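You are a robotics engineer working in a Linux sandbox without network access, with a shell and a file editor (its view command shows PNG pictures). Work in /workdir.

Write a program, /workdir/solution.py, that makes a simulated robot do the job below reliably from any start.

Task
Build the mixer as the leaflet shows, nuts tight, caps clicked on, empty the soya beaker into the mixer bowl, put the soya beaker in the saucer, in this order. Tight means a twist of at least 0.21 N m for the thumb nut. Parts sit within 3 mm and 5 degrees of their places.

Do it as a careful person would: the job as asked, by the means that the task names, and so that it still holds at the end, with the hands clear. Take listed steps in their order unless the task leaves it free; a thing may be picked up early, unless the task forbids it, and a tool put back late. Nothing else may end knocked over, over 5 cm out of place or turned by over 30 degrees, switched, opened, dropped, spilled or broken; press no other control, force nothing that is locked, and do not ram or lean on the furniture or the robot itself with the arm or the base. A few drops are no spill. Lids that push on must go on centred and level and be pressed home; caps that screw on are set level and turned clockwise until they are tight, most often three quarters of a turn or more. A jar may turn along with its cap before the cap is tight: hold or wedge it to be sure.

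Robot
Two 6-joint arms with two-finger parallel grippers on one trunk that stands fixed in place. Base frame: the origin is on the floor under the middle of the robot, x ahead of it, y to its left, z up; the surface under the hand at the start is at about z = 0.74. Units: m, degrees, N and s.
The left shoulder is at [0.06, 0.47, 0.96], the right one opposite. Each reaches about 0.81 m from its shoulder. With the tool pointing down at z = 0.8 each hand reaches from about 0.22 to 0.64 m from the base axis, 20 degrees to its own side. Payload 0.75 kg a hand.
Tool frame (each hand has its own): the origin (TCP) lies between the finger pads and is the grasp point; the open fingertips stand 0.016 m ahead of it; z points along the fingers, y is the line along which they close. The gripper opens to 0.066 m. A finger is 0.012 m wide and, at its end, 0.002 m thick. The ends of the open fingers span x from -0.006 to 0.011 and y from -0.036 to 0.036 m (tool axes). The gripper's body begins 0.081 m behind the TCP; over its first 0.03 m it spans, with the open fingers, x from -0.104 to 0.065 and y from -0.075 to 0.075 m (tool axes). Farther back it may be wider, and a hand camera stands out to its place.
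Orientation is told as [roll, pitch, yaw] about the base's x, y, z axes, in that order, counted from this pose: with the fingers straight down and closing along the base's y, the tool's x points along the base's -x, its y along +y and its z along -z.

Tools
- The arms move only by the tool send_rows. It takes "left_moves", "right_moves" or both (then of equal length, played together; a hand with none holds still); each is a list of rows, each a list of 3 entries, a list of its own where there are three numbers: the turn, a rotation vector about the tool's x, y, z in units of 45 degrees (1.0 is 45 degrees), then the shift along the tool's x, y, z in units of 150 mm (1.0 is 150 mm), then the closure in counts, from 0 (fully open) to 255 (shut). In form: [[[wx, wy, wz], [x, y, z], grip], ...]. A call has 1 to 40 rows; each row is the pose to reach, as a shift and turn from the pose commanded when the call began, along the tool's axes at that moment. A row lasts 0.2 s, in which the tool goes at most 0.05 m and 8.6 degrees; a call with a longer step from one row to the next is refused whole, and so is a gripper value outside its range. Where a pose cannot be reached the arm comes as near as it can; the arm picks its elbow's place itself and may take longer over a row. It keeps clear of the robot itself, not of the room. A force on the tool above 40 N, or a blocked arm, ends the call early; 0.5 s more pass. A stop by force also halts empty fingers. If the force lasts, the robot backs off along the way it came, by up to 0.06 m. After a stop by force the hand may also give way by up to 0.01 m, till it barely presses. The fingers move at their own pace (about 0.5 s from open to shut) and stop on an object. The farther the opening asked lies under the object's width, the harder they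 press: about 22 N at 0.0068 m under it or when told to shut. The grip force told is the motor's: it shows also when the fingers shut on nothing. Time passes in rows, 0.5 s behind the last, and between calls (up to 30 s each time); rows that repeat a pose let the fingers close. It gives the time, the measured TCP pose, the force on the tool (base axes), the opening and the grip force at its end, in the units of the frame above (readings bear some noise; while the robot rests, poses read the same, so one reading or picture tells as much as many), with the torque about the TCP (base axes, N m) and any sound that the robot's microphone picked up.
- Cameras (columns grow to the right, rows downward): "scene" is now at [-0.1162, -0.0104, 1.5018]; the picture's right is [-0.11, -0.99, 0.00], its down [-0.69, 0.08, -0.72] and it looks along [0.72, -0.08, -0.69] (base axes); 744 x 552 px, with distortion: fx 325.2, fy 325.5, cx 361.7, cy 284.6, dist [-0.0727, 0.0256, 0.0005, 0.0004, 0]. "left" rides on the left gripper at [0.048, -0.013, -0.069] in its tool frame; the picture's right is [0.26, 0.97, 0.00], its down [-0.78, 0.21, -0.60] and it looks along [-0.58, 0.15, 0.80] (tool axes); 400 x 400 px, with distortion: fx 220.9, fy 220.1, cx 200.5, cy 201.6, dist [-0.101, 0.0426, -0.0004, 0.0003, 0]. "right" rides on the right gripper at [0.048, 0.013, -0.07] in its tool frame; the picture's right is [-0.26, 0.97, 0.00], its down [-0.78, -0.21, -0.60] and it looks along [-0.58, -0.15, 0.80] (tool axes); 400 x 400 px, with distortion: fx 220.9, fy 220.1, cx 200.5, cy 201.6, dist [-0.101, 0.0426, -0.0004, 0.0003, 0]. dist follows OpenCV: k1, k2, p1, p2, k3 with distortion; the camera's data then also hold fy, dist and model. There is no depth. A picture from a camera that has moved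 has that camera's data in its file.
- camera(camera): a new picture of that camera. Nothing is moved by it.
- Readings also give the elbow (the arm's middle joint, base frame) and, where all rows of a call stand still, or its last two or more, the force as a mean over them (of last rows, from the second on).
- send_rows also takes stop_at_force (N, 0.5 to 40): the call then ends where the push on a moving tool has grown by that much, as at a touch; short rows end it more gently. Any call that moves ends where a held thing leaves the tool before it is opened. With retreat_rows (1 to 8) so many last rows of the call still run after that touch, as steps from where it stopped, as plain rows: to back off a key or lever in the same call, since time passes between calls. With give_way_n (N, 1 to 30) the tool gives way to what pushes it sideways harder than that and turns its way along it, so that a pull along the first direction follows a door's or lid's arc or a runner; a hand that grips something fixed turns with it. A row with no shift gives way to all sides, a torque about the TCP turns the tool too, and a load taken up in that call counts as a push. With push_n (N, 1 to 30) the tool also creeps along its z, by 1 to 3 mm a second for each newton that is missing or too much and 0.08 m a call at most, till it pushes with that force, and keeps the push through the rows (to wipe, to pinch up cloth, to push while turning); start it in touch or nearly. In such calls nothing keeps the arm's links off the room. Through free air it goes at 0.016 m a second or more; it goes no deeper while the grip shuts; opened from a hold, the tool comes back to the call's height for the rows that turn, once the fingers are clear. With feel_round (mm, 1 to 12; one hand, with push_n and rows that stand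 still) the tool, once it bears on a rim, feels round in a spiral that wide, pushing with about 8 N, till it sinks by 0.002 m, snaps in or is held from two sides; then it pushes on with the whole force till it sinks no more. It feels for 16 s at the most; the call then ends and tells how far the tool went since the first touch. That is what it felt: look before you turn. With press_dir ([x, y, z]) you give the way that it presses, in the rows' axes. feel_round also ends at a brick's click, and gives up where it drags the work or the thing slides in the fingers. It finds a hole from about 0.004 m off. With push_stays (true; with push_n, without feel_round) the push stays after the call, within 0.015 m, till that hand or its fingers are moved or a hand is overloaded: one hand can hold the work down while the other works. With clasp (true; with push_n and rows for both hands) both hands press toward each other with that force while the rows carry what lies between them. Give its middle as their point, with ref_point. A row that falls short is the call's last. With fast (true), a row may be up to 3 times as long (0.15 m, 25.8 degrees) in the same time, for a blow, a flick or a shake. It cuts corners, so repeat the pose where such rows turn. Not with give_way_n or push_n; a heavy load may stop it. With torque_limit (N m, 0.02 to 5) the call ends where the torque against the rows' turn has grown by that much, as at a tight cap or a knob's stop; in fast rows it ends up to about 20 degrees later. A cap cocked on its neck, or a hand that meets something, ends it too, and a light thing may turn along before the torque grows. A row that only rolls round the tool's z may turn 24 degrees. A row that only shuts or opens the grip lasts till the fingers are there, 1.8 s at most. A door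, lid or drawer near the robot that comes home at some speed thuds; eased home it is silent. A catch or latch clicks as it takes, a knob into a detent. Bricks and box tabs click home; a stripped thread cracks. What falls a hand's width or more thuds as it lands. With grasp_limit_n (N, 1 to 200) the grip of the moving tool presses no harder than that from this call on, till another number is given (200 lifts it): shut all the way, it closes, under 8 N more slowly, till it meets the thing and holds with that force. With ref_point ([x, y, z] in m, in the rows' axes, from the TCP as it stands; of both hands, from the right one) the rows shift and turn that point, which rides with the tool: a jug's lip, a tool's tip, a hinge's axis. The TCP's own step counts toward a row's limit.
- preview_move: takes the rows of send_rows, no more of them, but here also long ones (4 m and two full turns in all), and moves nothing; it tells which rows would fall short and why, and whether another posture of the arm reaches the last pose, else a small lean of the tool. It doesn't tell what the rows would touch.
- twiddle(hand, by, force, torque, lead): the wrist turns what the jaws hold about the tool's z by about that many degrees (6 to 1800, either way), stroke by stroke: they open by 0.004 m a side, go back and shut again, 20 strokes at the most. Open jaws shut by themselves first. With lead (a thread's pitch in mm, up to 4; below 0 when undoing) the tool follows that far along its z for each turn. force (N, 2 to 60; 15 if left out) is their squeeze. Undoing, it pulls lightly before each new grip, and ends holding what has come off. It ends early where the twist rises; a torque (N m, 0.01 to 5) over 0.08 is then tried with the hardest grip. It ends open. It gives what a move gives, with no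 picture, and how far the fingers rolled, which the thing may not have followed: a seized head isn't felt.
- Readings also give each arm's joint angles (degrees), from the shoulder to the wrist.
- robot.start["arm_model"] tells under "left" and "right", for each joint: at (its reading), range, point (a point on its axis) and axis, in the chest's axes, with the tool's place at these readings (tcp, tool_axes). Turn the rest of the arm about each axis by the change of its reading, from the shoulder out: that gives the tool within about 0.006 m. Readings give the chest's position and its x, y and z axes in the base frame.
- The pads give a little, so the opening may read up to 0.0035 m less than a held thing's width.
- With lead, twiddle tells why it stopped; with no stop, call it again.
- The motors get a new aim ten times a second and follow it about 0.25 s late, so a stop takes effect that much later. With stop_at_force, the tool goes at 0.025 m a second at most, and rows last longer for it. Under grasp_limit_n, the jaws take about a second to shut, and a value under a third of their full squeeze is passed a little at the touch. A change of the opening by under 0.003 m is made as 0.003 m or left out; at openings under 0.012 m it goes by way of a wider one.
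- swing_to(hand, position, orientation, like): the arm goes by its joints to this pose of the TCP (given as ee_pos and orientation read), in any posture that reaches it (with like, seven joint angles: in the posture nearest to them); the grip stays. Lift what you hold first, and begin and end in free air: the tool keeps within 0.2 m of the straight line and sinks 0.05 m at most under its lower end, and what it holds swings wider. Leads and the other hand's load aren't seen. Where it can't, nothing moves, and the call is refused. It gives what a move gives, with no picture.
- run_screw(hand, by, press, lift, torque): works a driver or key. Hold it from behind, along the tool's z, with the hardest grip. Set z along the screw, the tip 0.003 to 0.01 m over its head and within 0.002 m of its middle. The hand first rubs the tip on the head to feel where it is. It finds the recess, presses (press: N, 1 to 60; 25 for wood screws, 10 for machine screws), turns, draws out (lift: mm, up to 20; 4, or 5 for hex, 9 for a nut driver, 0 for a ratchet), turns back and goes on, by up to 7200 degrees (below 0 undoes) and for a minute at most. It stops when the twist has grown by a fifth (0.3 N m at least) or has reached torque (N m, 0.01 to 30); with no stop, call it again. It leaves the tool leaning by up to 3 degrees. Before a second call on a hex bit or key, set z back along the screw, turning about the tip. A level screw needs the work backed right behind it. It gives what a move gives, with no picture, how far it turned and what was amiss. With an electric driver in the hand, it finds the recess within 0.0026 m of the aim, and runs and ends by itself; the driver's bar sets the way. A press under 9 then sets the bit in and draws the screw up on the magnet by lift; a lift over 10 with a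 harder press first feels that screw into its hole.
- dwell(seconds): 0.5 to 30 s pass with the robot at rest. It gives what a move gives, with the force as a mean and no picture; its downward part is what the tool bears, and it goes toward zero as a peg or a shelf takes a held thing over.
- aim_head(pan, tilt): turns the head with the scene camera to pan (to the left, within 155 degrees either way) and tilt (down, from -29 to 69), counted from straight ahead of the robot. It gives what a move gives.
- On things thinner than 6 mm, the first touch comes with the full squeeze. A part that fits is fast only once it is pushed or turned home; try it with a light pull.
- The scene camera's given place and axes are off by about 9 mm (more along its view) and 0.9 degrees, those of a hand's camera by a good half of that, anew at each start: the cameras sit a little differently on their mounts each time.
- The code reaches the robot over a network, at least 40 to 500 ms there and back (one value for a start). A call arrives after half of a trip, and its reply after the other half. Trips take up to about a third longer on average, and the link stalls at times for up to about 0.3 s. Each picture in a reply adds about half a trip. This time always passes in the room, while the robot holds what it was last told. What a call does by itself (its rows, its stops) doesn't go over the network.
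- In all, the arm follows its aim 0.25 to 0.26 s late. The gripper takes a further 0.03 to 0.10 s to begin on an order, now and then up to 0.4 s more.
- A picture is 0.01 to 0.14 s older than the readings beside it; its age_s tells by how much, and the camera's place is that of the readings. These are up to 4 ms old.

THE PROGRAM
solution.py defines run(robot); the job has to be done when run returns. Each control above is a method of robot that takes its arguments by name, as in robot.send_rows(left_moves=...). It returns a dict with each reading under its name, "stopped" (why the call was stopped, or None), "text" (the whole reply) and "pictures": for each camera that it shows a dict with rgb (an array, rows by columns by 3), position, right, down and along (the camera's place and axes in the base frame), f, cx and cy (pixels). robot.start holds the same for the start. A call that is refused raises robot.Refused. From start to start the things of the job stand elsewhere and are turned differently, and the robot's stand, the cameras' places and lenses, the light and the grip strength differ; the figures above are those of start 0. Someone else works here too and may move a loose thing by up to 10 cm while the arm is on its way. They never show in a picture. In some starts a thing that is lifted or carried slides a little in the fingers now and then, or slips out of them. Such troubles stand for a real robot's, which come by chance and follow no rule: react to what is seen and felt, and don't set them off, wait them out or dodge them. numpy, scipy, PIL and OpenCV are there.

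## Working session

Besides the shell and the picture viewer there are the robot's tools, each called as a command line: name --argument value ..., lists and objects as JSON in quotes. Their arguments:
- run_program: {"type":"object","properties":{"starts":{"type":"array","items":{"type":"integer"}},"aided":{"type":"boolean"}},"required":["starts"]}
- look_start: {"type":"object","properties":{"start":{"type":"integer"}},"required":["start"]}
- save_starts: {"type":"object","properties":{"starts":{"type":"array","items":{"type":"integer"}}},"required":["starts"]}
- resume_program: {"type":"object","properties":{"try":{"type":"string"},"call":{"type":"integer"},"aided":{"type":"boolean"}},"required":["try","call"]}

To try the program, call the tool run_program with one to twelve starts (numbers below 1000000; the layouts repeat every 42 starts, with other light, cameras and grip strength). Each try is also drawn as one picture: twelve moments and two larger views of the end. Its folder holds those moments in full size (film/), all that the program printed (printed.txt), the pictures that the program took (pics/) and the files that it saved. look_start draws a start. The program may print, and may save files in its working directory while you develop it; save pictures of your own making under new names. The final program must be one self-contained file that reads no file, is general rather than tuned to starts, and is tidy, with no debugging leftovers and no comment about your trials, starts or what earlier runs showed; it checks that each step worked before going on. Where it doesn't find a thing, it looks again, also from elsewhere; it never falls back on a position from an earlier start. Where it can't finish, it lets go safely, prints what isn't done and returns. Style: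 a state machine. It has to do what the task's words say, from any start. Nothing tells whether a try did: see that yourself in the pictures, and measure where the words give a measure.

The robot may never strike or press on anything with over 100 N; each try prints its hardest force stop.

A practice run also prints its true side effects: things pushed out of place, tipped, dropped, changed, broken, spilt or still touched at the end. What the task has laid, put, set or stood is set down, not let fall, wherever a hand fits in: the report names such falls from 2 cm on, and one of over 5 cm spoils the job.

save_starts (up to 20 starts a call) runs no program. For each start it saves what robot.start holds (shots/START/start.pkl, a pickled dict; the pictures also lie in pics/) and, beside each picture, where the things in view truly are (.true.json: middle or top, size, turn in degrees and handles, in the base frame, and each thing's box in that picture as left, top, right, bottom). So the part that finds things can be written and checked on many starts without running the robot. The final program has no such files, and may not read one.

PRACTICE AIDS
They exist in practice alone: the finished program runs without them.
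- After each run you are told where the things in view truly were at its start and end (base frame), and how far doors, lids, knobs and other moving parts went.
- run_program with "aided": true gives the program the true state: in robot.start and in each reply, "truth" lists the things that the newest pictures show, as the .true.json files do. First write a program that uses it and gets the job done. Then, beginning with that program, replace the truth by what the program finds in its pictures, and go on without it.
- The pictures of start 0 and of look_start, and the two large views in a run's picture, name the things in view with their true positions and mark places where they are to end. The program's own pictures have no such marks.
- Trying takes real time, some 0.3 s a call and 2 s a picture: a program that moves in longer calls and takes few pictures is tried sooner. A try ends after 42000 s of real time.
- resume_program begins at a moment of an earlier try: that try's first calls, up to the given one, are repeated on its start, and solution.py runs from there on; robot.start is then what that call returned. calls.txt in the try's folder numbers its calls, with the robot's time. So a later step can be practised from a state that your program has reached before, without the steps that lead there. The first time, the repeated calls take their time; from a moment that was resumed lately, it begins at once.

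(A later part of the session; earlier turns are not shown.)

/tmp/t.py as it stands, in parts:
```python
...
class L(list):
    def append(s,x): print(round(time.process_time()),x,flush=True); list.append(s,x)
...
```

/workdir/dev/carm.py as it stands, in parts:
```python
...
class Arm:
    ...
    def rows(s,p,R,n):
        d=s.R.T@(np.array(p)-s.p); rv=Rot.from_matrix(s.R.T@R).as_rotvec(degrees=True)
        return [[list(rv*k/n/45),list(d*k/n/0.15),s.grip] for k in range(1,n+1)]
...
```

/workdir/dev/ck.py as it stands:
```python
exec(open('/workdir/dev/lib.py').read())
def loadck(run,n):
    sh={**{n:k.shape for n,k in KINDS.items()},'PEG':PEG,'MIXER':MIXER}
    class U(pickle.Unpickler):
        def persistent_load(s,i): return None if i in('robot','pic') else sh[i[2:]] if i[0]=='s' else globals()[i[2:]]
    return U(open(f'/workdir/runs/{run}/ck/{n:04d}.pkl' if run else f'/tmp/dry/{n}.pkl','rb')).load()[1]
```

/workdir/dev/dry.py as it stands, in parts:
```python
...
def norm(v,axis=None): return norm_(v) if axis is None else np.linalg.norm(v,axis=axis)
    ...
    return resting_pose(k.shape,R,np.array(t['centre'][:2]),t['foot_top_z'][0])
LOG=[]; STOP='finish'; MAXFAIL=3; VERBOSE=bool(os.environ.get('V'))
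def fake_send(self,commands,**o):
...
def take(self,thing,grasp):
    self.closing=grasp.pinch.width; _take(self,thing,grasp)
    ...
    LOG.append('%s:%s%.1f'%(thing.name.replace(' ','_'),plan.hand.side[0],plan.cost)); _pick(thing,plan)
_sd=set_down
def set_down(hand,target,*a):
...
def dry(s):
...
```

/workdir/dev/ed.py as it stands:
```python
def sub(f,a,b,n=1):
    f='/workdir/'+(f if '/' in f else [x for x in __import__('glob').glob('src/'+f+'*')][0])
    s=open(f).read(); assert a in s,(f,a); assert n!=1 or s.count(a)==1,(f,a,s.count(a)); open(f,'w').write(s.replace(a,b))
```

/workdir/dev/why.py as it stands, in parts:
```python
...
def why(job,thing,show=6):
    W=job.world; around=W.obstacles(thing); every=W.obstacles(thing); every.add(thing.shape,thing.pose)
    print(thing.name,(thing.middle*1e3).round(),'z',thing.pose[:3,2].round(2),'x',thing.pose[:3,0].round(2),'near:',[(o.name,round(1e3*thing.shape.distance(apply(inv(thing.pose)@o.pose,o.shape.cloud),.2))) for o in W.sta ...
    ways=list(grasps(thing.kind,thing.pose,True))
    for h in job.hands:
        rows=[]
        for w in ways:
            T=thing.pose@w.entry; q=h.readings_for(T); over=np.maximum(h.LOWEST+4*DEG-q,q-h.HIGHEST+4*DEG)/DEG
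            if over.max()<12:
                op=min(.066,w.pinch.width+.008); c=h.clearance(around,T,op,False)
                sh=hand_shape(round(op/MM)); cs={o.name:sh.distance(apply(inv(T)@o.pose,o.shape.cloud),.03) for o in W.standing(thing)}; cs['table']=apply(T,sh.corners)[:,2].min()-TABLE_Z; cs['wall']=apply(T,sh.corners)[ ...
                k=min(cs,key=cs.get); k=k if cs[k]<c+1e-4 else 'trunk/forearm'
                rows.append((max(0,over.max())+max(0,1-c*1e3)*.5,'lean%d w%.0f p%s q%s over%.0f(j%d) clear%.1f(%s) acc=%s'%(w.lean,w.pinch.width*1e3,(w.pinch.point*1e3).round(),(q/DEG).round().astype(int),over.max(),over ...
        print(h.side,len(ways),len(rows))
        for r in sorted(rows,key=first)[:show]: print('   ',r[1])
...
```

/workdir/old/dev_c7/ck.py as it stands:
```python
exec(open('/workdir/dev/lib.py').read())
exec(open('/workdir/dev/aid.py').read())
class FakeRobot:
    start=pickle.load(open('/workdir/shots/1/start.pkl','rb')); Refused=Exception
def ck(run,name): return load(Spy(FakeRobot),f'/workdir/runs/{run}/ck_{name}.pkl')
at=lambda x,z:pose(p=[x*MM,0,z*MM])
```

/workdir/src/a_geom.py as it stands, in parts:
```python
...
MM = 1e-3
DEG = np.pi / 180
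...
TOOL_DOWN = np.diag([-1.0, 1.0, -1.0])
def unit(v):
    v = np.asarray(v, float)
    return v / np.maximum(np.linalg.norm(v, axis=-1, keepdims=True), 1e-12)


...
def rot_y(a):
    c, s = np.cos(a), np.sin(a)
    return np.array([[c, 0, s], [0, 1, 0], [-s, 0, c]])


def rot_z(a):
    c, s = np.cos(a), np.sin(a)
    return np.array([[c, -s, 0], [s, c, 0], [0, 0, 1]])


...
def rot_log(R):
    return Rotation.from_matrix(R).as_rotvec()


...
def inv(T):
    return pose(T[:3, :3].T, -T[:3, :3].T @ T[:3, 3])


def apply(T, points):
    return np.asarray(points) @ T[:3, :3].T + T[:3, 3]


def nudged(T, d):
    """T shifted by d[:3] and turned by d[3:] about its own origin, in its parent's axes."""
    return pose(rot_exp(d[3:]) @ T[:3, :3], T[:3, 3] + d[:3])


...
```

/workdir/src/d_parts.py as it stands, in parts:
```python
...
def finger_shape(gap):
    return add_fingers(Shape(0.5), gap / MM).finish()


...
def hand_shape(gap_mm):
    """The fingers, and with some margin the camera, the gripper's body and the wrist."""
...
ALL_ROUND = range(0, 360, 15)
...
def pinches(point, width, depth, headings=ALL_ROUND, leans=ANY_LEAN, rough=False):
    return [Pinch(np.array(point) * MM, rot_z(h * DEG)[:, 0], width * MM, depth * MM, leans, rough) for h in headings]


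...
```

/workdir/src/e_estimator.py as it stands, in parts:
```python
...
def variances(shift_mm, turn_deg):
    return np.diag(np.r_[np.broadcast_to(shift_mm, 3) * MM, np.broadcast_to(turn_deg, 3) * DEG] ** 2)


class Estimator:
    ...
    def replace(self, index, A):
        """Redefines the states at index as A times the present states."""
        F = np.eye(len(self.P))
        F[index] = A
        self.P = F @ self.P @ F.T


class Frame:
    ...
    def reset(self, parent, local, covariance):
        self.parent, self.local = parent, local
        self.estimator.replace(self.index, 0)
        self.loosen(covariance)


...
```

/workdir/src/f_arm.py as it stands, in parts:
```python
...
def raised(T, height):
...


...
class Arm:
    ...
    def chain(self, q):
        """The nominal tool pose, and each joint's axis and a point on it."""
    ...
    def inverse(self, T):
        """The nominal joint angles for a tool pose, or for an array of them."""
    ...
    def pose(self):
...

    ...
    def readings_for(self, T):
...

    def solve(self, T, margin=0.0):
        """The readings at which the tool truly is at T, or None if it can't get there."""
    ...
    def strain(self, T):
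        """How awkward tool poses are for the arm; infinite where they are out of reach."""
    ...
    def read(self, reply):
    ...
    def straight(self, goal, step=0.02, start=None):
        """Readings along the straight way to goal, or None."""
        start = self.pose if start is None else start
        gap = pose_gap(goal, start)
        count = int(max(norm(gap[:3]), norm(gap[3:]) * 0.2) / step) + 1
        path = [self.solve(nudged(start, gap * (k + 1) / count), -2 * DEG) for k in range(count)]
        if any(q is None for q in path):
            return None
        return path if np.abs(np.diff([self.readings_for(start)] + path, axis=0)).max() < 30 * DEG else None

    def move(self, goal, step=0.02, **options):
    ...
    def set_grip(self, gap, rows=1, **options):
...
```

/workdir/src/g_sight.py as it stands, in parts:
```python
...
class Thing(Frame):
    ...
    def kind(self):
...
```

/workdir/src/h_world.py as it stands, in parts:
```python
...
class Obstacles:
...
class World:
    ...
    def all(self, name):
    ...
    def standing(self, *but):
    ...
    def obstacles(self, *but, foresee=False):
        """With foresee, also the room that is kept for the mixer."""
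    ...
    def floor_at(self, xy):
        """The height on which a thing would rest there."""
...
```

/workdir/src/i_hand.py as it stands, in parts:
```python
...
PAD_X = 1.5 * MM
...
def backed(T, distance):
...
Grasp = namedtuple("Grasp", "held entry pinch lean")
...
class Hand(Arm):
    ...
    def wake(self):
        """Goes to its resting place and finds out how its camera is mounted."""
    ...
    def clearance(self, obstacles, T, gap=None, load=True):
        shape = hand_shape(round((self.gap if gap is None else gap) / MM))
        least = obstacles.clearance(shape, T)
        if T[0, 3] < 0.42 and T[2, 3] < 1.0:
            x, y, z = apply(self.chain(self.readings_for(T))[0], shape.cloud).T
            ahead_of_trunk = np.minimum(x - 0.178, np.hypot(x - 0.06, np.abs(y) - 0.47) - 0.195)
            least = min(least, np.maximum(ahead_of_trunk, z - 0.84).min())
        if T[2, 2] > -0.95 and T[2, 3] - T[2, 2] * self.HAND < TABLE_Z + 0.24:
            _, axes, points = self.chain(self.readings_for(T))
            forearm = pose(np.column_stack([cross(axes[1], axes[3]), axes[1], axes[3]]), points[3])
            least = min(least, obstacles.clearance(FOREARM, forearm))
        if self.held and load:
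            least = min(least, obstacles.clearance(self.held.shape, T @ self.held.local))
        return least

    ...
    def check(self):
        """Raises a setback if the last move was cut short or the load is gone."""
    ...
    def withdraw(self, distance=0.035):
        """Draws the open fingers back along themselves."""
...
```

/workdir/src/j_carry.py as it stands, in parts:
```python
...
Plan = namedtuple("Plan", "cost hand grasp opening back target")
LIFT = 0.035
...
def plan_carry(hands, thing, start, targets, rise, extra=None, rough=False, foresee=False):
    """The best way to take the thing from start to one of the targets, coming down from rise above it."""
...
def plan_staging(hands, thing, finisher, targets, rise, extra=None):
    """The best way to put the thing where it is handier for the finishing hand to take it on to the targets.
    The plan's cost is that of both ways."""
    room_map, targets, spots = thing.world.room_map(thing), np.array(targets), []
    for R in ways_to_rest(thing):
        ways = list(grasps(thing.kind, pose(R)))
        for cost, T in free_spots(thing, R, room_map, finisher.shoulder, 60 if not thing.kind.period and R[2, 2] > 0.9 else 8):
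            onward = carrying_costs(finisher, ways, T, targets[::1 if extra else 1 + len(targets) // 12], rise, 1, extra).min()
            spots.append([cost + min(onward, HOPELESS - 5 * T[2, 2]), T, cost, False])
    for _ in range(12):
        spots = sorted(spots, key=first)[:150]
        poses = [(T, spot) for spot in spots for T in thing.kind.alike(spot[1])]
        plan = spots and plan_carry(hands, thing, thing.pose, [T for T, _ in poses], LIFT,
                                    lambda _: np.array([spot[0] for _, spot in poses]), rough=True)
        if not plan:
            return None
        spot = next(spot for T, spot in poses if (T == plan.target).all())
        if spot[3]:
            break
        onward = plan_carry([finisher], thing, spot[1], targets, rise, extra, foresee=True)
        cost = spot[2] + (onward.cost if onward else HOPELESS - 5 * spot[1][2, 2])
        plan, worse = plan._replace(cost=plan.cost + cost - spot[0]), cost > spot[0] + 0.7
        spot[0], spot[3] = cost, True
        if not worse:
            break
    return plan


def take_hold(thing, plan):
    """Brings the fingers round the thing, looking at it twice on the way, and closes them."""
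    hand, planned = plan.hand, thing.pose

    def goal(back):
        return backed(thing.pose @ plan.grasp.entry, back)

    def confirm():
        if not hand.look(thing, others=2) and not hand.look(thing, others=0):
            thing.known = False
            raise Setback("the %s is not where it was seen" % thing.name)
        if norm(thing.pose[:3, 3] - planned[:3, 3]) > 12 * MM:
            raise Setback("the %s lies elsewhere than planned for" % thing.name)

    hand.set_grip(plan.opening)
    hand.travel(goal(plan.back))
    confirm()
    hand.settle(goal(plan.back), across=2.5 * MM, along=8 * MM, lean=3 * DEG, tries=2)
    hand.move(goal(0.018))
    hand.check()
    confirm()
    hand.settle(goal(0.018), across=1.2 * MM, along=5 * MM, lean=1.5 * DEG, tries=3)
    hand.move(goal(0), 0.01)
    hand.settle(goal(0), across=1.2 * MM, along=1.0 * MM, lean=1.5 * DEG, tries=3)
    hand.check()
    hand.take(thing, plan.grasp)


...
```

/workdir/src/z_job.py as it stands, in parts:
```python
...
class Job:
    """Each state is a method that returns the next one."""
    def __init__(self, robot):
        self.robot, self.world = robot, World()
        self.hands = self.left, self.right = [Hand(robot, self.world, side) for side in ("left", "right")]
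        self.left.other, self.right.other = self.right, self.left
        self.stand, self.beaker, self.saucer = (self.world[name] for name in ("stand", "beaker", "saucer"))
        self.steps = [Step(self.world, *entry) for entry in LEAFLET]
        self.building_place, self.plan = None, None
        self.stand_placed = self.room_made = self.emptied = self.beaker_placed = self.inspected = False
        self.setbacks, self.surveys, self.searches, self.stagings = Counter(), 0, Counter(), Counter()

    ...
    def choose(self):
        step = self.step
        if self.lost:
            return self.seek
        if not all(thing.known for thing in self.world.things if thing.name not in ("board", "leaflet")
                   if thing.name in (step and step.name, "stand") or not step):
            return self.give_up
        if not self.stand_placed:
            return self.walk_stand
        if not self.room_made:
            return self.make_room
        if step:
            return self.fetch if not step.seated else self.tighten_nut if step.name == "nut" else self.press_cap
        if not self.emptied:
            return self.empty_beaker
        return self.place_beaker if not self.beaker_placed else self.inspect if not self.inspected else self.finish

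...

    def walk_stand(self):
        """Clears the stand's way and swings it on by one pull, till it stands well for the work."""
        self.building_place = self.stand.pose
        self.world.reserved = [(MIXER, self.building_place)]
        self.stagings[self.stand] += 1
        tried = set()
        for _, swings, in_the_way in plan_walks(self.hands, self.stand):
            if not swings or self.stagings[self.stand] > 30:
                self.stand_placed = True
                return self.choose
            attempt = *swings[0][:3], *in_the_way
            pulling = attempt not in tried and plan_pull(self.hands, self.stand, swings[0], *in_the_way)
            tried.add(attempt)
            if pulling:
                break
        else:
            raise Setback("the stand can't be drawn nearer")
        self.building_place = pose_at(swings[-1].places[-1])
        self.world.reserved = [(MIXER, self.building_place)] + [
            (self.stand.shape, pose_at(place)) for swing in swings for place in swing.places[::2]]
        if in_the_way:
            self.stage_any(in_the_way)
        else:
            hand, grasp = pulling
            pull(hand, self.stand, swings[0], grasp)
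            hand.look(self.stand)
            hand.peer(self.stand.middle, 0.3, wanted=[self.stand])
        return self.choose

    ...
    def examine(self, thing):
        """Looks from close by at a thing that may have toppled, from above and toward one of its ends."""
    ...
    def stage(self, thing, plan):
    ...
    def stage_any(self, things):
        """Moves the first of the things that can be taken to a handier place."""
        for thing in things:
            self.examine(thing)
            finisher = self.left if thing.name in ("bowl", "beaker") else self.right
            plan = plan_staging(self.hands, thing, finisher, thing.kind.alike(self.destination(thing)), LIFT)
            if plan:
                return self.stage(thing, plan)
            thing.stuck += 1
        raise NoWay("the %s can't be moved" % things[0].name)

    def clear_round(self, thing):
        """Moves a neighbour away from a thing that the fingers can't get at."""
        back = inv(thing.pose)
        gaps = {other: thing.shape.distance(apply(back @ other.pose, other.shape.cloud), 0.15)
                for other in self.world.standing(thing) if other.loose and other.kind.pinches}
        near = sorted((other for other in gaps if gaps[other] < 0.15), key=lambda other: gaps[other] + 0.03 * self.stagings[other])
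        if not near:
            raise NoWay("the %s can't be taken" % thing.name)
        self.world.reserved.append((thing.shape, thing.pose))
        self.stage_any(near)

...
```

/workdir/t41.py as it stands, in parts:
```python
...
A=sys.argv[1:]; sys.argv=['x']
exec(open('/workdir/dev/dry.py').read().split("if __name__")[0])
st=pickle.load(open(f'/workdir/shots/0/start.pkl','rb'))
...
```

```bash
cd /workdir && sed -i 's/h.LOWEST+4\*DEG-q,q-h.HIGHEST+4\*DEG/h.LOWEST+2.5*DEG-q,q-h.HIGHEST+2.5*DEG/' dev/why.py && python dev/why.py 5:nut 12:shaft_cap 2>&1 | cut -c1-220; cat > dev/x_guard.py <<'EOF'
def run(robot):
    job=Job(robot); job.wake(); h=job.right
    def probe(T,gap):
        back=inv(h.chain(h.command)[0]); out=[]
        Tm=raised(T,1.0-T[2,3]); rows=[]
        for P in (Tm,raised(T,.12),T):
            D=back@P; rows.append([list(rot_log(D[:3,:3])/(45*DEG)),list(D[:3,3]/.15),int(255*(1-gap/.066))])
        try: r=robot.preview_move(right_moves=rows); return r['text']
        except robot.Refused as e: return 'REF '+str(e)
    ob=Obstacles([],-2)
    first_=True
    for name,R,y,xs in [('closex',rot_z(np.pi/2)@TOOL_DOWN,-.015,np.arange(.25,.19,-.006)),('closey',rot_z(0)@TOOL_DOWN,-.015,np.arange(.25,.19,-.006)),
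                   ('base closey',TOOL_DOWN,-.494,np.arange(.33,.24,-.008)),('base closex',rot_z(np.pi/2)@TOOL_DOWN,-.494,np.arange(.33,.24,-.008)),
                   ('base lean15',rot_y(15*DEG)@TOOL_DOWN,-.494,np.arange(.31,.22,-.008))]:
        for x in xs:
            T=pose(R,[x,y,.758]); t=probe(T,.025)
            if first_: print(t); first_=False
            print(name,'%.0f'%(x*1e3),'mine %.1f'%(1e3*h.clearance(Obstacles([],-2),raised(T,0),.025)),(h.inverse(T)/DEG).round(),t[:150].replace('\n',' '))
EOF
python dev/build.py dev/x_guard.py; cat dev/build.py
```

```text
== 5
nut [275. -84. 755.] z [-0.68  0.2   0.71] x [-0.68  0.2  -0.71] near: [('stand', 18), ('bowl', 63), ('sleeve', 81), ('paddle', 84)] wall 607
left 22 12
    lean0 w28 p[0. 0. 7.] q[-69  67  35   0  79 128] over2(j2) clear-2.6(bridge) acc=-
    lean15 w28 p[0. 0. 7.] q[-73  57  55  14  60 -63] over-7(j2) clear-11.5(trunk/forearm) acc=-
    lean0 w28 p[0. 0. 7.] q[-69  68  33   0  80 -52] over3(j2) clear-14.6(bridge) acc=-
    lean15 w28 p[0. 0. 7.] q[-73  57  55  14  60 117] over-7(j2) clear-28.7(trunk/forearm) acc=-
right 22 22
    lean0 w28 p[0. 0. 7.] q[  61   35   98    0   47 -102] over-27(j5) clear-2.6(bridge) acc=-
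    lean15 w28 p[0. 0. 7.] q[ 68  35 100 -21  46  99] over-25(j5) clear-11.5(trunk/forearm) acc=-
    lean0 w28 p[0. 0. 7.] q[61 35 97  0 47 77] over-27(j5) clear-14.6(bridge) acc=-
    lean15 w28 p[0. 0. 7.] q[  54   38   93   17   55 -120] over-26(j2) clear-16.7(bowl) acc=-
== 12
shaft cap [ 263. -494.  747.] z [-0.95 -0.31  0.  ] x [-0. -0. -1.] near: [('board', 0)] wall 179
left 88 0
right 88 80
    lean30 w18 p[0. 0. 9.] q[  2  26 131 -10  53  -8] over-32(j3) clear-8.1(trunk/forearm) acc=-
    lean38 w18 p[0. 0. 9.] q[  3  31 125 -11  61  -7] over-34(j2) clear-8.3(trunk/forearm) acc=-
    lean58 w16 p[0. 0. 8.] q[ -25   30  129   21   59 -154] over-11(j6) clear-13.4(wall) acc=-
    lean30 w18 p[0. 0. 9.] q[  1  25 131 -10  53 172] over6(j6) clear-1.5(trunk/forearm) acc=-
import sys,glob
parts=[open(f).read().rstrip('\n')+'\n\n\n' for f in sorted(glob.glob('/workdir/src/*.py'))]
parts+=[open(f).read().rstrip('\n')+'\n\n\n' for f in sys.argv[1:]]
open('/workdir/solution.py','w').write(''.join(parts).rstrip('\n')+'\n')
import ast,collections
names=collections.Counter()
for n in ast.parse(open('/workdir/solution.py').read()).body:
    if isinstance(n,(ast.FunctionDef,ast.ClassDef)): names[n.name]+=1
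    if isinstance(n,ast.Assign):
        for t in n.targets:
            for x in ast.walk(t):
                if isinstance(x,ast.Name) and isinstance(x.ctx,ast.Store): names[x.id]+=1
d=[k for k,v in names.items() if v>1 and k not in('_','run','RESUME','UNTIL')]
if d: print('DUPLICATES',d)
exec(open('/workdir/solution.py').read(),{'__name__':'s'})
```

run_program --starts '[29]'

```text
start 29: the program ran to its end; ended at 21 s after 74 calls; force stops 0; side effects: none; picture: runs/048_start29/film.png
truly, at the start (base frame, m): mixer stand middle [0.476, -0.018, 0.808], turned 19.0 degrees; mixer bowl middle [0.535, 0.269, 0.776], turned -83.0 degrees; mixer paddle middle [0.486, -0.255, 0.807], turned 29.0 degrees; mixer bridge middle [0.224, -0.015, 0.745], turned -91.0 degrees; long sleeve middle [0.345, -0.309, 0.795], turned -88.0 degrees; long sleeve middle [0.348, -0.369, 0.795], turned -88.0 degrees; shaft bush middle [0.324, -0.489, 0.758], turned -84.0 degrees; mixer crank middle [0.544, -0.444, 0.757], turned 163.0 degrees; thumb nut middle [0.287, -0.401, 0.755], turned -30.0 degrees; thumb nut middle [0.497, -0.53, 0.747], turned -3.0 degrees; shaft cap middle [0.278, -0.21, 0.748], turned 100.0 degrees; crank cap middle [0.34, -0.211, 0.751], turned 119.0 degrees; soya beaker middle [0.388, 0.189, 0.783], turned -176.0 degrees; saucer top [0.352, 0.299, 0.744], turned -82.0 degrees; saucer middle [0.352, 0.299, 0.746], turned -82.0 degrees; peg board middle [0.321, -0.385, 0.753], turned -88.0 degrees
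truly, at the end (base frame, m): mixer stand middle [0.476, -0.018, 0.808], turned 19.0 degrees; mixer bowl middle [0.535, 0.269, 0.776], turned -83.0 degrees; mixer paddle middle [0.486, -0.255, 0.807], turned 29.0 degrees; mixer bridge middle [0.224, -0.015, 0.745], turned -91.0 degrees; long sleeve middle [0.345, -0.309, 0.795], turned -88.0 degrees; long sleeve middle [0.348, -0.369, 0.795], turned -88.0 degrees; shaft bush middle [0.324, -0.489, 0.758], turned -84.0 degrees; mixer crank middle [0.544, -0.444, 0.757], turned 163.0 degrees; thumb nut middle [0.287, -0.401, 0.755], turned -30.0 degrees; thumb nut middle [0.497, -0.53, 0.747], turned -3.0 degrees; shaft cap middle [0.278, -0.21, 0.748], turned 100.0 degrees; crank cap middle [0.34, -0.211, 0.751], turned 119.0 degrees; soya beaker middle [0.388, 0.189, 0.783], turned -176.0 degrees; saucer top [0.352, 0.299, 0.744], turned -82.0 degrees; peg board middle [0.321, -0.385, 0.753], turned -88.0 degrees; saucer middle [0.352, 0.299, 0.746], turned -82.0 degrees
ine -22.0 [ -7.  11. 151.   0.  18.  -7.] every row is in reach
base closey 258 mine -22.0 [ -7.  10. 153.   0.  17.  -7.] every row is in reach
base closey 250 mine -29.9 [ -7.  10. 154.   0.  16.  -7.] every row is in reach
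base closey 242 mine -36.1 [ -8.   9. 156.   0.  15.  -8.] every row is in reach
base closex 330 mine -5.0 [ -5.  17. 138.   0.  25. -95.] every row is in reach
base closex 322 mine -6.0 [ -5.  16. 140.   0.  24. -95.] every row is in reach
base closex 314 mine -6.0 [ -5.  15. 141.   0.  23. -95.] every row is in reach
base closex 306 mine -6.0 [ -6.  15. 143.   0.  22. -96.] every row is in reach
base closex 298 mine -10.8 [ -6.  14. 145.   0.  21. -96.] every row is in reach
base closex 290 mine -18.8 [ -6.  13. 146.   0.  21. -96.] every row is in reach
base closex 282 mine -26.7 [ -6.  12. 148.   0.  20. -96.] every row is in reach
base closex 274 mine -34.7 [ -6.  12. 150.   0.  19. -96.] every row is in reach
base closex 266 mine -42.0 [ -7.  11. 151.   0.  18. -97.] every row is in reach
base closex 258 mine -45.6 [ -7.  10. 153.   0.  17. -97.] every row is in reach
base closex 250 mine -48.0 [ -7.  10. 154.   0.  16. -97.] right hand would fall short: row 3 (row 3: the arm would meet the robot's body; short by 0.004 m and 0.0 degrees; no clear posture reaches the last po
base closex 242 mine -48.0 [ -8.   9. 156.   0.  15. -98.] right hand would fall short: row 3 (row 3: the arm would meet the robot's body; short by 0.051 m and 0.0 degrees; no clear posture reaches the last po
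base lean15 310 mine 1.0 [ -5.  21. 131.  -2.  42.  -3.] every row is in reach
base lean15 302 mine -5.4 [ -5.  21. 133.  -2.  41.  -3.] every row is in reach
base lean15 294 mine -5.4 [ -5.  20. 135.  -2.  40.  -3.] every row is in reach
base lean15 286 mine -8.8 [ -5.  19. 136.  -2.  39.  -3.] every row is in reach
base lean15 278 mine -10.0 [ -5.  18. 138.  -2.  39.  -3.] every row is in reach
base lean15 270 mine -11.5 [ -5.  18. 140.  -2.  38.  -3.] every row is in reach
base lean15 262 mine -13.6 [ -5.  17. 141.  -2.  37.  -3.] every row is in reach
base lean15 254 mine -15.6 [ -6.  16. 143.  -2.  36.  -3.] every row is in reach
base lean15 246 mine -21.6 [ -6.  15. 145.  -3.  35.  -3.] every row is in reach
base lean15 238 mine -29.5 [ -6.  15. 146.  -3.  34.  -3.] every row is in reach
base lean15 230 mine -37.5 [ -6.  14. 148.  -3.  33.  -3.] every row is in reach
base lean15 222 mine -45.5 [ -6.  13. 150.  -3.  32.  -4.] every row is in reach
```

```bash
cd /workdir && grep -v "every row" runs/048_start29/printed.txt | cut -c1-170 | head; grep "^close" runs/048_start29/printed.txt | cut -c1-80 | awk 'NR%3==1'
```

```text
right hand would fall short: row 3 (row 3: the arm would meet the robot's body; short by 0.004 m and 0.0 degrees; no clear posture reaches the last pose from here; it doe
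closex 250 mine -6.0 [ 67.  44.  82.   0.  54. -23.] right hand would fall short: row 3 (row 3: the arm would meet the robot's body; short by 0.004 m and 0.0 degrees; no 
closex 244 mine -6.0 [ 68.  44.  83.   0.  53. -22.] right hand would fall short: row 3 (row 3: the arm would meet the robot's body; short by 0.004 m and 0.0 degrees; no 
closex 238 mine -6.0 [ 69.  43.  84.   0.  53. -21.] right hand would fall short: row 3 (row 3: the arm would meet the robot's body; short by 0.029 m and 0.0 degrees; no 
closex 232 mine -6.0 [ 69.  43.  84.   0.  53. -21.] right hand would fall short: row 3 (row 3: the arm would meet the robot's body; short by 0.048 m and 0.0 degrees; no 
closex 226 mine -6.5 [ 70.  43.  85.   0.  52. -20.] right hand would fall short: row 3 (row 3: the arm would meet the robot's body; short by 0.061 m and 0.0 degrees; no 
closex 220 mine -12.5 [ 71.  42.  86.   0.  52. -19.] right hand would fall short: row 3 (row 3: the arm would meet the robot's body; short by 0.074 m and 0.0 degrees; no
closex 214 mine -18.5 [ 71.  42.  86.   0.  52. -19.] right hand would fall short: row 3 (row 3: the arm would meet the robot's body; short by 0.088 m and 0.0 degrees; no
closex 208 mine -24.5 [ 72.  42.  87.   0.  51. -18.] right hand would fall short: row 3 (row 3: the arm would meet the robot's body; short by 0.094 m and 0.0 degrees; no
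closex 202 mine -30.5 [ 73.  41.  87.   0.  51. -17.] right hand would fall short: row 3 (row 3: the arm would meet the robot's body; short by 0.094 m and 0.0 degrees; no
closex 250 mine -6.0 [ 67.  44.  82.   0.  54. -23.] right hand would fall short
closex 232 mine -6.0 [ 69.  43.  84.   0.  53. -21.] right hand would fall short
closex 214 mine -18.5 [ 71.  42.  86.   0.  52. -19.] right hand would fall shor
closex 196 mine -36.5 [ 73.  41.  88.   0.  51. -17.] right hand would fall shor
closey 238 mine -12.0 [69. 43. 84.  0. 53. 69.] every row is in reach
closey 220 mine -22.0 [71. 42. 86.  0. 52. 71.] right hand would fall short: row
closey 202 mine -22.0 [73. 41. 87.  0. 51. 73.] right hand would fall short: row
```

```bash
cd /workdir && cat > dev/x_guard.py <<'EOF'
def run(robot):
    import re
    job=Job(robot); job.wake(); h=job.right
    def ok(T,gap):
        back=inv(h.chain(h.command)[0]); rows=[]
        far=T.copy(); far[0,3]+=.1
        for P in (raised(far,1.0-T[2,3]),far,T):
            D=back@P; rows.append([list(rot_log(D[:3,:3])/(45*DEG)),list(D[:3,3]/.15),int(255*(1-gap/.066))])
        t=robot.preview_move(right_moves=rows)['text']
        return 'every row' in t, t
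    res={}
    for name,R in [('cx',rot_z(np.pi/2)@TOOL_DOWN),('cy',TOOL_DOWN),('back30',rot_y(30*DEG)@TOOL_DOWN),('cx30',rot_y(30*DEG)@rot_z(np.pi/2)@TOOL_DOWN)]:
        for z in (.758,.80,.86):
            out=[]
            for y in (0,-.1,-.2,-.3,-.38,-.47,-.56):
                lo,hi=.13,.322; why=''
                for _ in range(6):
                    m=(lo+hi)/2; good,t=ok(pose(R,[m,y,z]),.03)
                    if good: hi=m
                    else: lo=m; why='b' if "robot's body" in t else '?'
                out.append('%3.0f%1s'%(hi*1e3,why)); res[name,z,y]=(hi,why,R)
            print(name,z,*out)
    import pickle; pickle.dump(res,open('guard.pkl','wb'))
EOF
python dev/build.py dev/x_guard.py
```

```text
(no output)
```

run_program --starts '[29]' --aided true

```text
start 29: the program ran to its end; ended at 64 s after 522 calls; force stops 0; side effects: none; picture: runs/049_start29/film.png
truly, at the start (base frame, m): mixer stand middle [0.476, -0.018, 0.808], turned 19.0 degrees; mixer bowl middle [0.535, 0.269, 0.776], turned -83.0 degrees; mixer paddle middle [0.486, -0.255, 0.807], turned 29.0 degrees; mixer bridge middle [0.224, -0.015, 0.745], turned -91.0 degrees; long sleeve middle [0.345, -0.309, 0.795], turned -88.0 degrees; long sleeve middle [0.348, -0.369, 0.795], turned -88.0 degrees; shaft bush middle [0.324, -0.489, 0.758], turned -84.0 degrees; mixer crank middle [0.544, -0.444, 0.757], turned 163.0 degrees; thumb nut middle [0.287, -0.401, 0.755], turned -30.0 degrees; thumb nut middle [0.497, -0.53, 0.747], turned -3.0 degrees; shaft cap middle [0.278, -0.21, 0.748], turned 100.0 degrees; crank cap middle [0.34, -0.211, 0.751], turned 119.0 degrees; soya beaker middle [0.388, 0.189, 0.783], turned -176.0 degrees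; saucer top [0.352, 0.299, 0.744], turned -82.0 degrees; saucer middle [0.352, 0.299, 0.746], turned -82.0 degrees; peg board middle [0.321, -0.385, 0.753], turned -88.0 degrees
truly, at the end (base frame, m): mixer stand middle [0.476, -0.018, 0.808], turned 19.0 degrees; mixer bowl middle [0.535, 0.269, 0.776], turned -83.0 degrees; mixer paddle middle [0.486, -0.255, 0.807], turned 29.0 degrees; mixer bridge middle [0.224, -0.015, 0.745], turned -91.0 degrees; long sleeve middle [0.345, -0.309, 0.795], turned -88.0 degrees; long sleeve middle [0.348, -0.369, 0.795], turned -88.0 degrees; shaft bush middle [0.324, -0.489, 0.758], turned -84.0 degrees; mixer crank middle [0.544, -0.444, 0.757], turned 163.0 degrees; thumb nut middle [0.287, -0.401, 0.755], turned -30.0 degrees; thumb nut middle [0.497, -0.53, 0.747], turned -3.0 degrees; shaft cap middle [0.278, -0.21, 0.748], turned 100.0 degrees; crank cap middle [0.34, -0.211, 0.751], turned 119.0 degrees; soya beaker middle [0.388, 0.189, 0.783], turned -176.0 degrees; saucer top [0.352, 0.299, 0.744], turned -82.0 degrees; peg board middle [0.321, -0.385, 0.753], turned -88.0 degrees; saucer middle [0.352, 0.299, 0.746], turned -82.0 degrees
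cx 0.758 322? 253b 253b 253b 253b 253b 253b
cx 0.8 322? 235b 235b 235b 235b 244b 235b
cx 0.86 133  133  133  133  193b 217b 199b
cy 0.758 322? 235b 238b 238b 238b 238b 238b
cy 0.8 196b 196b 196b 196b 196b 226b 211b
cy 0.86 133  133  133  133  178b 184b 181b
back30 0.758 322? 184b 184b 184b 184b 184b 184b
back30 0.8 322? 193b 193b 193b 193b 193b 193b
back30 0.86 322? 133  133  133  178b 187b 181b
cx30 0.758 322? 217b 217b 217b 217b 217b 217b
cx30 0.8 322? 217b 217b 217b 217b 217b 217b
cx30 0.86 322? 157b 157b 157b 181b 208b 175b
```

```bash
cd /workdir && cat > /tmp/e.py <<'EOF'
exec(open('dev/ed.py').read())
sub('i_hand','''            ahead_of_trunk = np.minimum(x - 0.178, np.hypot(x - 0.06, np.abs(y) - 0.47) - 0.195)
            least = min(least, np.maximum(ahead_of_trunk, z - 0.84).min())
''','''            trunk = np.maximum(x - 0.178, z - 0.84)
            shoulder = np.maximum(np.hypot(x - 0.06, np.abs(y) - 0.47) - 0.12, z - 0.98)
            least = min(least, trunk.min(), shoulder.min())
''')
EOF
python /tmp/e.py; cat > dev/x_guard.py <<'EOF'
def run(robot):
    job=Job(robot); job.wake(); h=job.right; rng=np.random.default_rng(0); ob=Obstacles([],-2)
    def ok(T,gap):
        back=inv(h.chain(h.command)[0]); rows=[]; a,b=h.command,h.inverse(backed(T,.03)); b2=h.inverse(raised(T,.12))
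        for P in [h.chain(a+(b2-a)*k)[0] for k in (.25,.5,.75,1)]+[raised(T,.06),T]:
            D=back@P; rows.append([list(rot_log(D[:3,:3])/(45*DEG)),list(D[:3,3]/.15),int(255*(1-gap/.066))])
        t=robot.preview_move(right_moves=rows)['text']
        return 'every row' in t, t
    n=bad=0
    while n<400:
        R=rot_z(rng.uniform(0,6.3))@rot_y(rng.uniform(0,55)*DEG)@rot_z(rng.uniform(0,6.3))@TOOL_DOWN
        T=pose(R,[rng.uniform(.2,.4),rng.uniform(-.62,-.1),.758+rng.choice([0,0,.03,.08,.14])]); gap=rng.choice([.025,.045,.066])
        if not np.isfinite(h.strain(T)+h.strain(raised(T,.06))+h.strain(raised(T,.12))): continue
        x,y,z=apply(T,hand_shape(round(gap/MM)).cloud).T
        c=min(np.maximum(x-.178,z-.84).min(),np.maximum(np.hypot(x-.06,np.abs(y)-.47)-.12,z-.98).min())
        if not .001<c<.03 or h.clearance(ob,T,gap)<.001 or min(h.clearance(ob,raised(T,k),gap) for k in(.03,.06,.09,.12))<.001: continue
        n+=1; good,t=ok(T,gap)
        if not good: bad+=1; print('%.0f'%(c*1e3),(T[:3,3]*1e3).round(),T[:3,2].round(2),T[:3,0].round(1),gap,(h.inverse(T)/DEG).round(),t[28:115])
    print(n,bad)
EOF
python dev/build.py dev/x_guard.py
```

```text
(no output)
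```

run_program --starts '[29]' --aided true

```text
start 29: the program ran to its end; ended at 56 s after 418 calls; force stops 0; side effects: none; picture: runs/050_start29/film.png
truly, at the start (base frame, m): mixer stand middle [0.476, -0.018, 0.808], turned 19.0 degrees; mixer bowl middle [0.535, 0.269, 0.776], turned -83.0 degrees; mixer paddle middle [0.486, -0.255, 0.807], turned 29.0 degrees; mixer bridge middle [0.224, -0.015, 0.745], turned -91.0 degrees; long sleeve middle [0.345, -0.309, 0.795], turned -88.0 degrees; long sleeve middle [0.348, -0.369, 0.795], turned -88.0 degrees; shaft bush middle [0.324, -0.489, 0.758], turned -84.0 degrees; mixer crank middle [0.544, -0.444, 0.757], turned 163.0 degrees; thumb nut middle [0.287, -0.401, 0.755], turned -30.0 degrees; thumb nut middle [0.497, -0.53, 0.747], turned -3.0 degrees; shaft cap middle [0.278, -0.21, 0.748], turned 100.0 degrees; crank cap middle [0.34, -0.211, 0.751], turned 119.0 degrees; soya beaker middle [0.388, 0.189, 0.783], turned -176.0 degrees; saucer top [0.352, 0.299, 0.744], turned -82.0 degrees; saucer middle [0.352, 0.299, 0.746], turned -82.0 degrees; peg board middle [0.321, -0.385, 0.753], turned -88.0 degrees
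truly, at the end (base frame, m): mixer stand middle [0.476, -0.018, 0.808], turned 19.0 degrees; mixer bowl middle [0.535, 0.269, 0.776], turned -83.0 degrees; mixer paddle middle [0.486, -0.255, 0.807], turned 29.0 degrees; mixer bridge middle [0.224, -0.015, 0.745], turned -91.0 degrees; long sleeve middle [0.345, -0.309, 0.795], turned -88.0 degrees; long sleeve middle [0.348, -0.369, 0.795], turned -88.0 degrees; shaft bush middle [0.324, -0.489, 0.758], turned -84.0 degrees; mixer crank middle [0.544, -0.444, 0.757], turned 163.0 degrees; thumb nut middle [0.287, -0.401, 0.755], turned -30.0 degrees; thumb nut middle [0.497, -0.53, 0.747], turned -3.0 degrees; shaft cap middle [0.278, -0.21, 0.748], turned 100.0 degrees; crank cap middle [0.34, -0.211, 0.751], turned 119.0 degrees; soya beaker middle [0.388, 0.189, 0.783], turned -176.0 degrees; saucer top [0.352, 0.299, 0.744], turned -82.0 degrees; peg board middle [0.321, -0.385, 0.753], turned -88.0 degrees; saucer middle [0.352, 0.299, 0.746], turned -82.0 degrees
houlder); short by 0.005 m and 17
12 [ 248. -165.  788.] [-0.03  0.16 -0.99] [ 1.  0. -0.] 0.066 [  55.   19.  124.   13.   32. -138.]  row 4, 5, 6 (row 4: joint 6 at its end (1 is at the shoulder); short by 0.014 m and 50
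12 [ 213. -464.  898.] [-0.53 -0.48 -0.7 ] [ 0.8 -0.1 -0.6] 0.045 [  21.    2.  134.  -15.   87. -155.]  row 4, 5, 6 (row 4: joint 6 at its end (1 is at the shoulder); short by 0.003 m and 26
1 [ 210. -307.  838.] [ 0.09 -0.47 -0.88] [1.  0.2 0. ] 0.066 [  63.    8.  133.  -19.   63. -115.]  row 4, 5, 6 (row 4: joint 6 at its end (1 is at the shoulder); short by 0.01 m and 64.
21 [ 385. -231.  838.] [ 0.65 -0.45 -0.6 ] [0.7 0.6 0.3] 0.066 [  60.   29.  113.  -62.   64. -113.]  row 4, 5, 6 (row 4: joint 6 at its end (1 is at the shoulder); short by 0.014 m and 50
19 [ 214. -530.  838.] [-0.68  0.27 -0.68] [ 0.7  0.  -0.7] 0.066 [-22.  18. 129.   0.  80. 162.]  row 4, 5, 6 (row 4: joint 6 at its end (1 is at the shoulder); short by 0.005 m and 26
5 [ 204. -108.  788.] [-0.31  0.33 -0.89] [ 0.9  0.1 -0.3] 0.045 [  55.   25.  118.   44.   40. -161.]  row 4, 5, 6 (row 4: joint 6 at its end (1 is at the shoulder); short by 0.015 m and 45
19 [ 279. -161.  788.] [-0.09 -0.19 -0.98] [ 1.   0.2 -0.1] 0.066 [  56.   30.  103.   -2.   59. -135.]  row 4, 5, 6 (row 4: joint 6 at its end (1 is at the shoulder); short by 0.015 m and 50
17 [ 372. -473.  838.] [ 0.61 -0.46 -0.65] [0.8 0.4 0.5] 0.045 [ 25.   9. 151. -98.  43. -80.]  row 4, 5, 6 (row 4: joint 6 at its end (1 is at the shoulder); short by 0.005 m and 38
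17 [ 233. -122.  838.] [-0.01 -0.37 -0.93] [ 0.8  0.5 -0.2] 0.045 [  67.   31.   92.   -8.   77. -142.]  row 4, 5, 6 (row 4: joint 6 at its end (1 is at the shoulder); short by 0.014 m and 41
20 [ 324. -182.  788.] [ 0.03 -0.04 -1.  ] [ 0.8  0.5 -0. ] 0.025 [  49.   26.  110.   -4.   45. -161.]  row 4, 5, 6 (row 4: joint 6 at its end (1 is at the shoulder); short by 0.006 m and 22
7 [ 250. -237.  838.] [ 0.25 -0.26 -0.93] [ 0.6  0.8 -0.1] 0.066 [  64.   10.  127.  -25.   53. -151.]  row 4, 5, 6 (row 4: joint 6 at its end (1 is at the shoulder); short by 0.005 m and 22
12 [ 211. -156.  838.] [ 0.03 -0.01 -1.  ] [0.7 0.7 0. ] 0.025 [  65.   13.  119.   -2.   47. -155.]  row 4, 5, 6 (row 4: joint 6 at its end (1 is at the shoulder); short by 0.009 m and 26
6 [ 207. -216.  838.] [-0.13  0.01 -0.99] [-0.6  0.8  0.1] 0.025 [ 56.   7. 129.   8.  48. 100.]  row 6 (row 6: the arm would meet the robot's body; short by 0.012 m and 0.0 degrees; n
400 42
```

```bash
cd /workdir && grep -v "joint 6" runs/050_start29/printed.txt | cut -c1-175
```

```text
2 [ 209. -115.  838.] [-0.03  0.2  -0.98] [ 0.6 -0.8 -0.2] 0.045 [ 64.  14. 119.  11.  38. -70.]  row 6 (row 6: the arm would meet the robot's body; short by 0.012 m and 0.0 d
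3 [ 202. -106.  758.] [-0.55  0.15 -0.82] [-0.7  0.5  0.5] 0.025 [ 53.  38. 103.  38.  59.  60.]  row 5, 6 (row 5: the arm would meet the robot's body; short by 0.024 m and 0.
3 [ 203. -602.  838.] [-0.2  -0.06 -0.98] [ 0.6  0.8 -0.2] 0.025 [-33.  -6. 146. -13.  48. 101.]  row 6 (row 6: the arm would meet the robot's body; short by 0.012 m and 0.0 d
6 [ 207. -216.  838.] [-0.13  0.01 -0.99] [-0.6  0.8  0.1] 0.025 [ 56.   7. 129.   8.  48. 100.]  row 6 (row 6: the arm would meet the robot's body; short by 0.012 m and 0.0 d
400 42
```

```bash
cd /workdir && cat > /tmp/e.py <<'EOF'
exec(open('dev/ed.py').read())
sub('j_carry','''def take_hold(thing, plan):
    """Brings the fingers round the thing, looking at it twice on the way, and closes them."""
''','''def remoteness(hands, point):
    """How far a point lies too far out, or too close to the trunk, for an easy grasp."""
    return max(min(norm((point - hand.shoulder)[:2]) for hand in hands) - 0.62, 0.28 - point[0], 0)


def plan_drag(hands, thing):
    """A way to drag a remote thing toward the wrist: pinched anyhow, or the bridge by shut fingers in its hub."""
    around, everything = thing.world.obstacles(thing), thing.world.obstacles()
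    hooked, options = thing.name == "bridge", []
    points = np.unique([pinch.point for pinch in thing.kind.pinches[:1 if hooked else None]], axis=0)
    opening, floor = 0.0 if hooked else 0.06, thing.world.floor_at(thing.middle)
    for point, yaw, lean in itertools.product(apply(thing.pose, points), ALL_ROUND, (15, 30, 38, 45, -15, -30)):
        R = rot_z(yaw * DEG) @ rot_y(-lean * DEG) @ TOOL_DOWN
        T = pose(R, point - R @ [PAD_X, 0, 10 * MM])
        T = raised(T, floor + 2.5 * MM - apply(T, finger_shape(0).corners)[:, 2].min())
        for hand, length in itertools.product(hands, (0.02, 0.04, 0.07)):
            shift = np.r_[-unit(R[:2, 2]) * length, 0, 0, 0, 0]
            gain = remoteness(hands, thing.middle) - remoteness(hands, thing.middle + shift[:3])
            if gain > 0.012 and hand.solve(T) is not None:
                options.append((np.abs(hand.readings_for(T)[[1, 5]]) @ [2, 0.1] + length - 20 * gain, hand, T, shift))
    for cost, hand, T, shift in sorted(options, key=first):
        ways = [(nudged(T, shift * share), raised(nudged(thing.pose, shift * share), 4 * MM)) for share in (0.3, 0.6, 1)]
        if (hand.clearance(around if hooked else everything, T, opening) > MM and hand.solve(backed(T, 0.04)) is not None and
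                all(min(hand.clearance(around, P, opening), around.clearance(thing.shape, Q)) > MM for P, Q in ways)):
            entry = inv(thing.pose) @ T
            return Plan(cost, hand, Grasp(entry, entry, None, 0), opening, 0.04, nudged(thing.pose, shift))
    return None


def drag(thing, plan):
    """Drags the thing along the table. It may turn in the fingers, so it has to be found anew."""
    hand, shift = plan.hand, np.r_[(plan.target - thing.pose)[:2, 3], 0, 0, 0, 0]
    reach_for(thing, plan)
    hand.set_grip(0, 2)
    thing.reset(thing.estimator, plan.target, variances(10, 10))
    thing.known = thing.examined = False
    hand.move(nudged(hand.pose, shift), 0.006)
    hand.set_grip(plan.opening, 2)
    hand.withdraw()


def reach_for(thing, plan):
    """Brings the fingers round the thing, looking at it twice on the way."""
''')
sub('j_carry','''    hand.check()
    hand.take(thing, plan.grasp)
''','''    hand.check()


def take_hold(thing, plan):
    reach_for(thing, plan)
    plan.hand.take(thing, plan.grasp)
''')
sub('z_job','''        if not self.stand_placed:
            return self.walk_stand
''','''        if not self.gathered:
            return self.gather
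        if not self.stand_placed:
            return self.walk_stand
''')
sub('z_job','''self.stand_placed = self.room_made =''','''self.gathered = self.stand_placed = self.room_made =''')
sub('z_job','''    def walk_stand(self):''','''    def gather(self):
        """Drags in the parts that lie where neither hand can take them."""
        for thing in self.world.standing():
            if thing.kind.pinches and remoteness(self.hands, thing.middle) > 0.02:
                self.examine(thing)
                if not plan_carry(self.hands, thing, thing.pose, [thing.pose], LIFT, rough=True) and self.drag_in(thing):
                    return self.choose
        self.gathered = True
        return self.choose

    def walk_stand(self):''')
sub('z_job','''        if not plan:
            self.clear_round(thing)
            return self.choose
''','''        if not plan:
            if not self.drag_in(thing):
                self.clear_round(thing)
            return self.choose
''')
sub('z_job','''                return self.stage(thing, plan)
            thing.stuck += 1
''','''            if plan or self.drag_in(thing):
                return None
            thing.stuck += 1
'''.replace('            if plan or','                self.stage(thing, plan)\n            if plan or').replace('return None','return'))
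sub('z_job','''    def clear_round(self, thing):''','''    def drag_in(self, thing):
        """Drags a remote thing to where it is easier to take, if that can be done."""
        plan = thing.loose and not thing.kind.vessel and self.stagings[thing] < 8 and plan_drag(self.hands, thing)
        if plan:
            self.stagings[thing] += 1
            drag(thing, plan)
        return bool(plan)

    def clear_round(self, thing):''')
EOF
python /tmp/e.py; grep -n "def finger_shape" -B2 -A3 src/d_parts.py; grep -n "finger_shape" src/*.py
python - <<'EOF'
s=open('/workdir/dev/dry.py').read()
s=s.replace("_sd=set_down","""_drag=drag
def drag(thing,plan):
    LOG.append('drag_%s_%s%.0f'%(thing.name,plan.hand.side[0],1e3*norm((plan.target-thing.pose)[:2,3]))); _drag(thing,plan); TRUE[thing]=plan.target
_sd=set_down""").replace("MAXFAIL=3","MAXFAIL=int(os.environ.get('F',3))")
open('/workdir/dev/dry.py','w').write(s)
EOF
```

```text
21-
22-
23:def finger_shape(gap):
24-    return add_fingers(Shape(0.5), gap / MM).finish()
25-
26-
src/d_parts.py:23:def finger_shape(gap):
src/g_sight.py:53:        mask = self.silhouette(finger_shape(self.gap), inv(self.camera.local)).astype(np.uint8)
src/g_sight.py:94:        fit = Fit(view, finger_shape(view.gap), T, self.estimator.spread(A) + variances(0.3, 0.05))
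src/j_carry.py:140:        T = raised(T, floor + 2.5 * MM - apply(T, finger_shape(0).corners)[:, 2].min())
```

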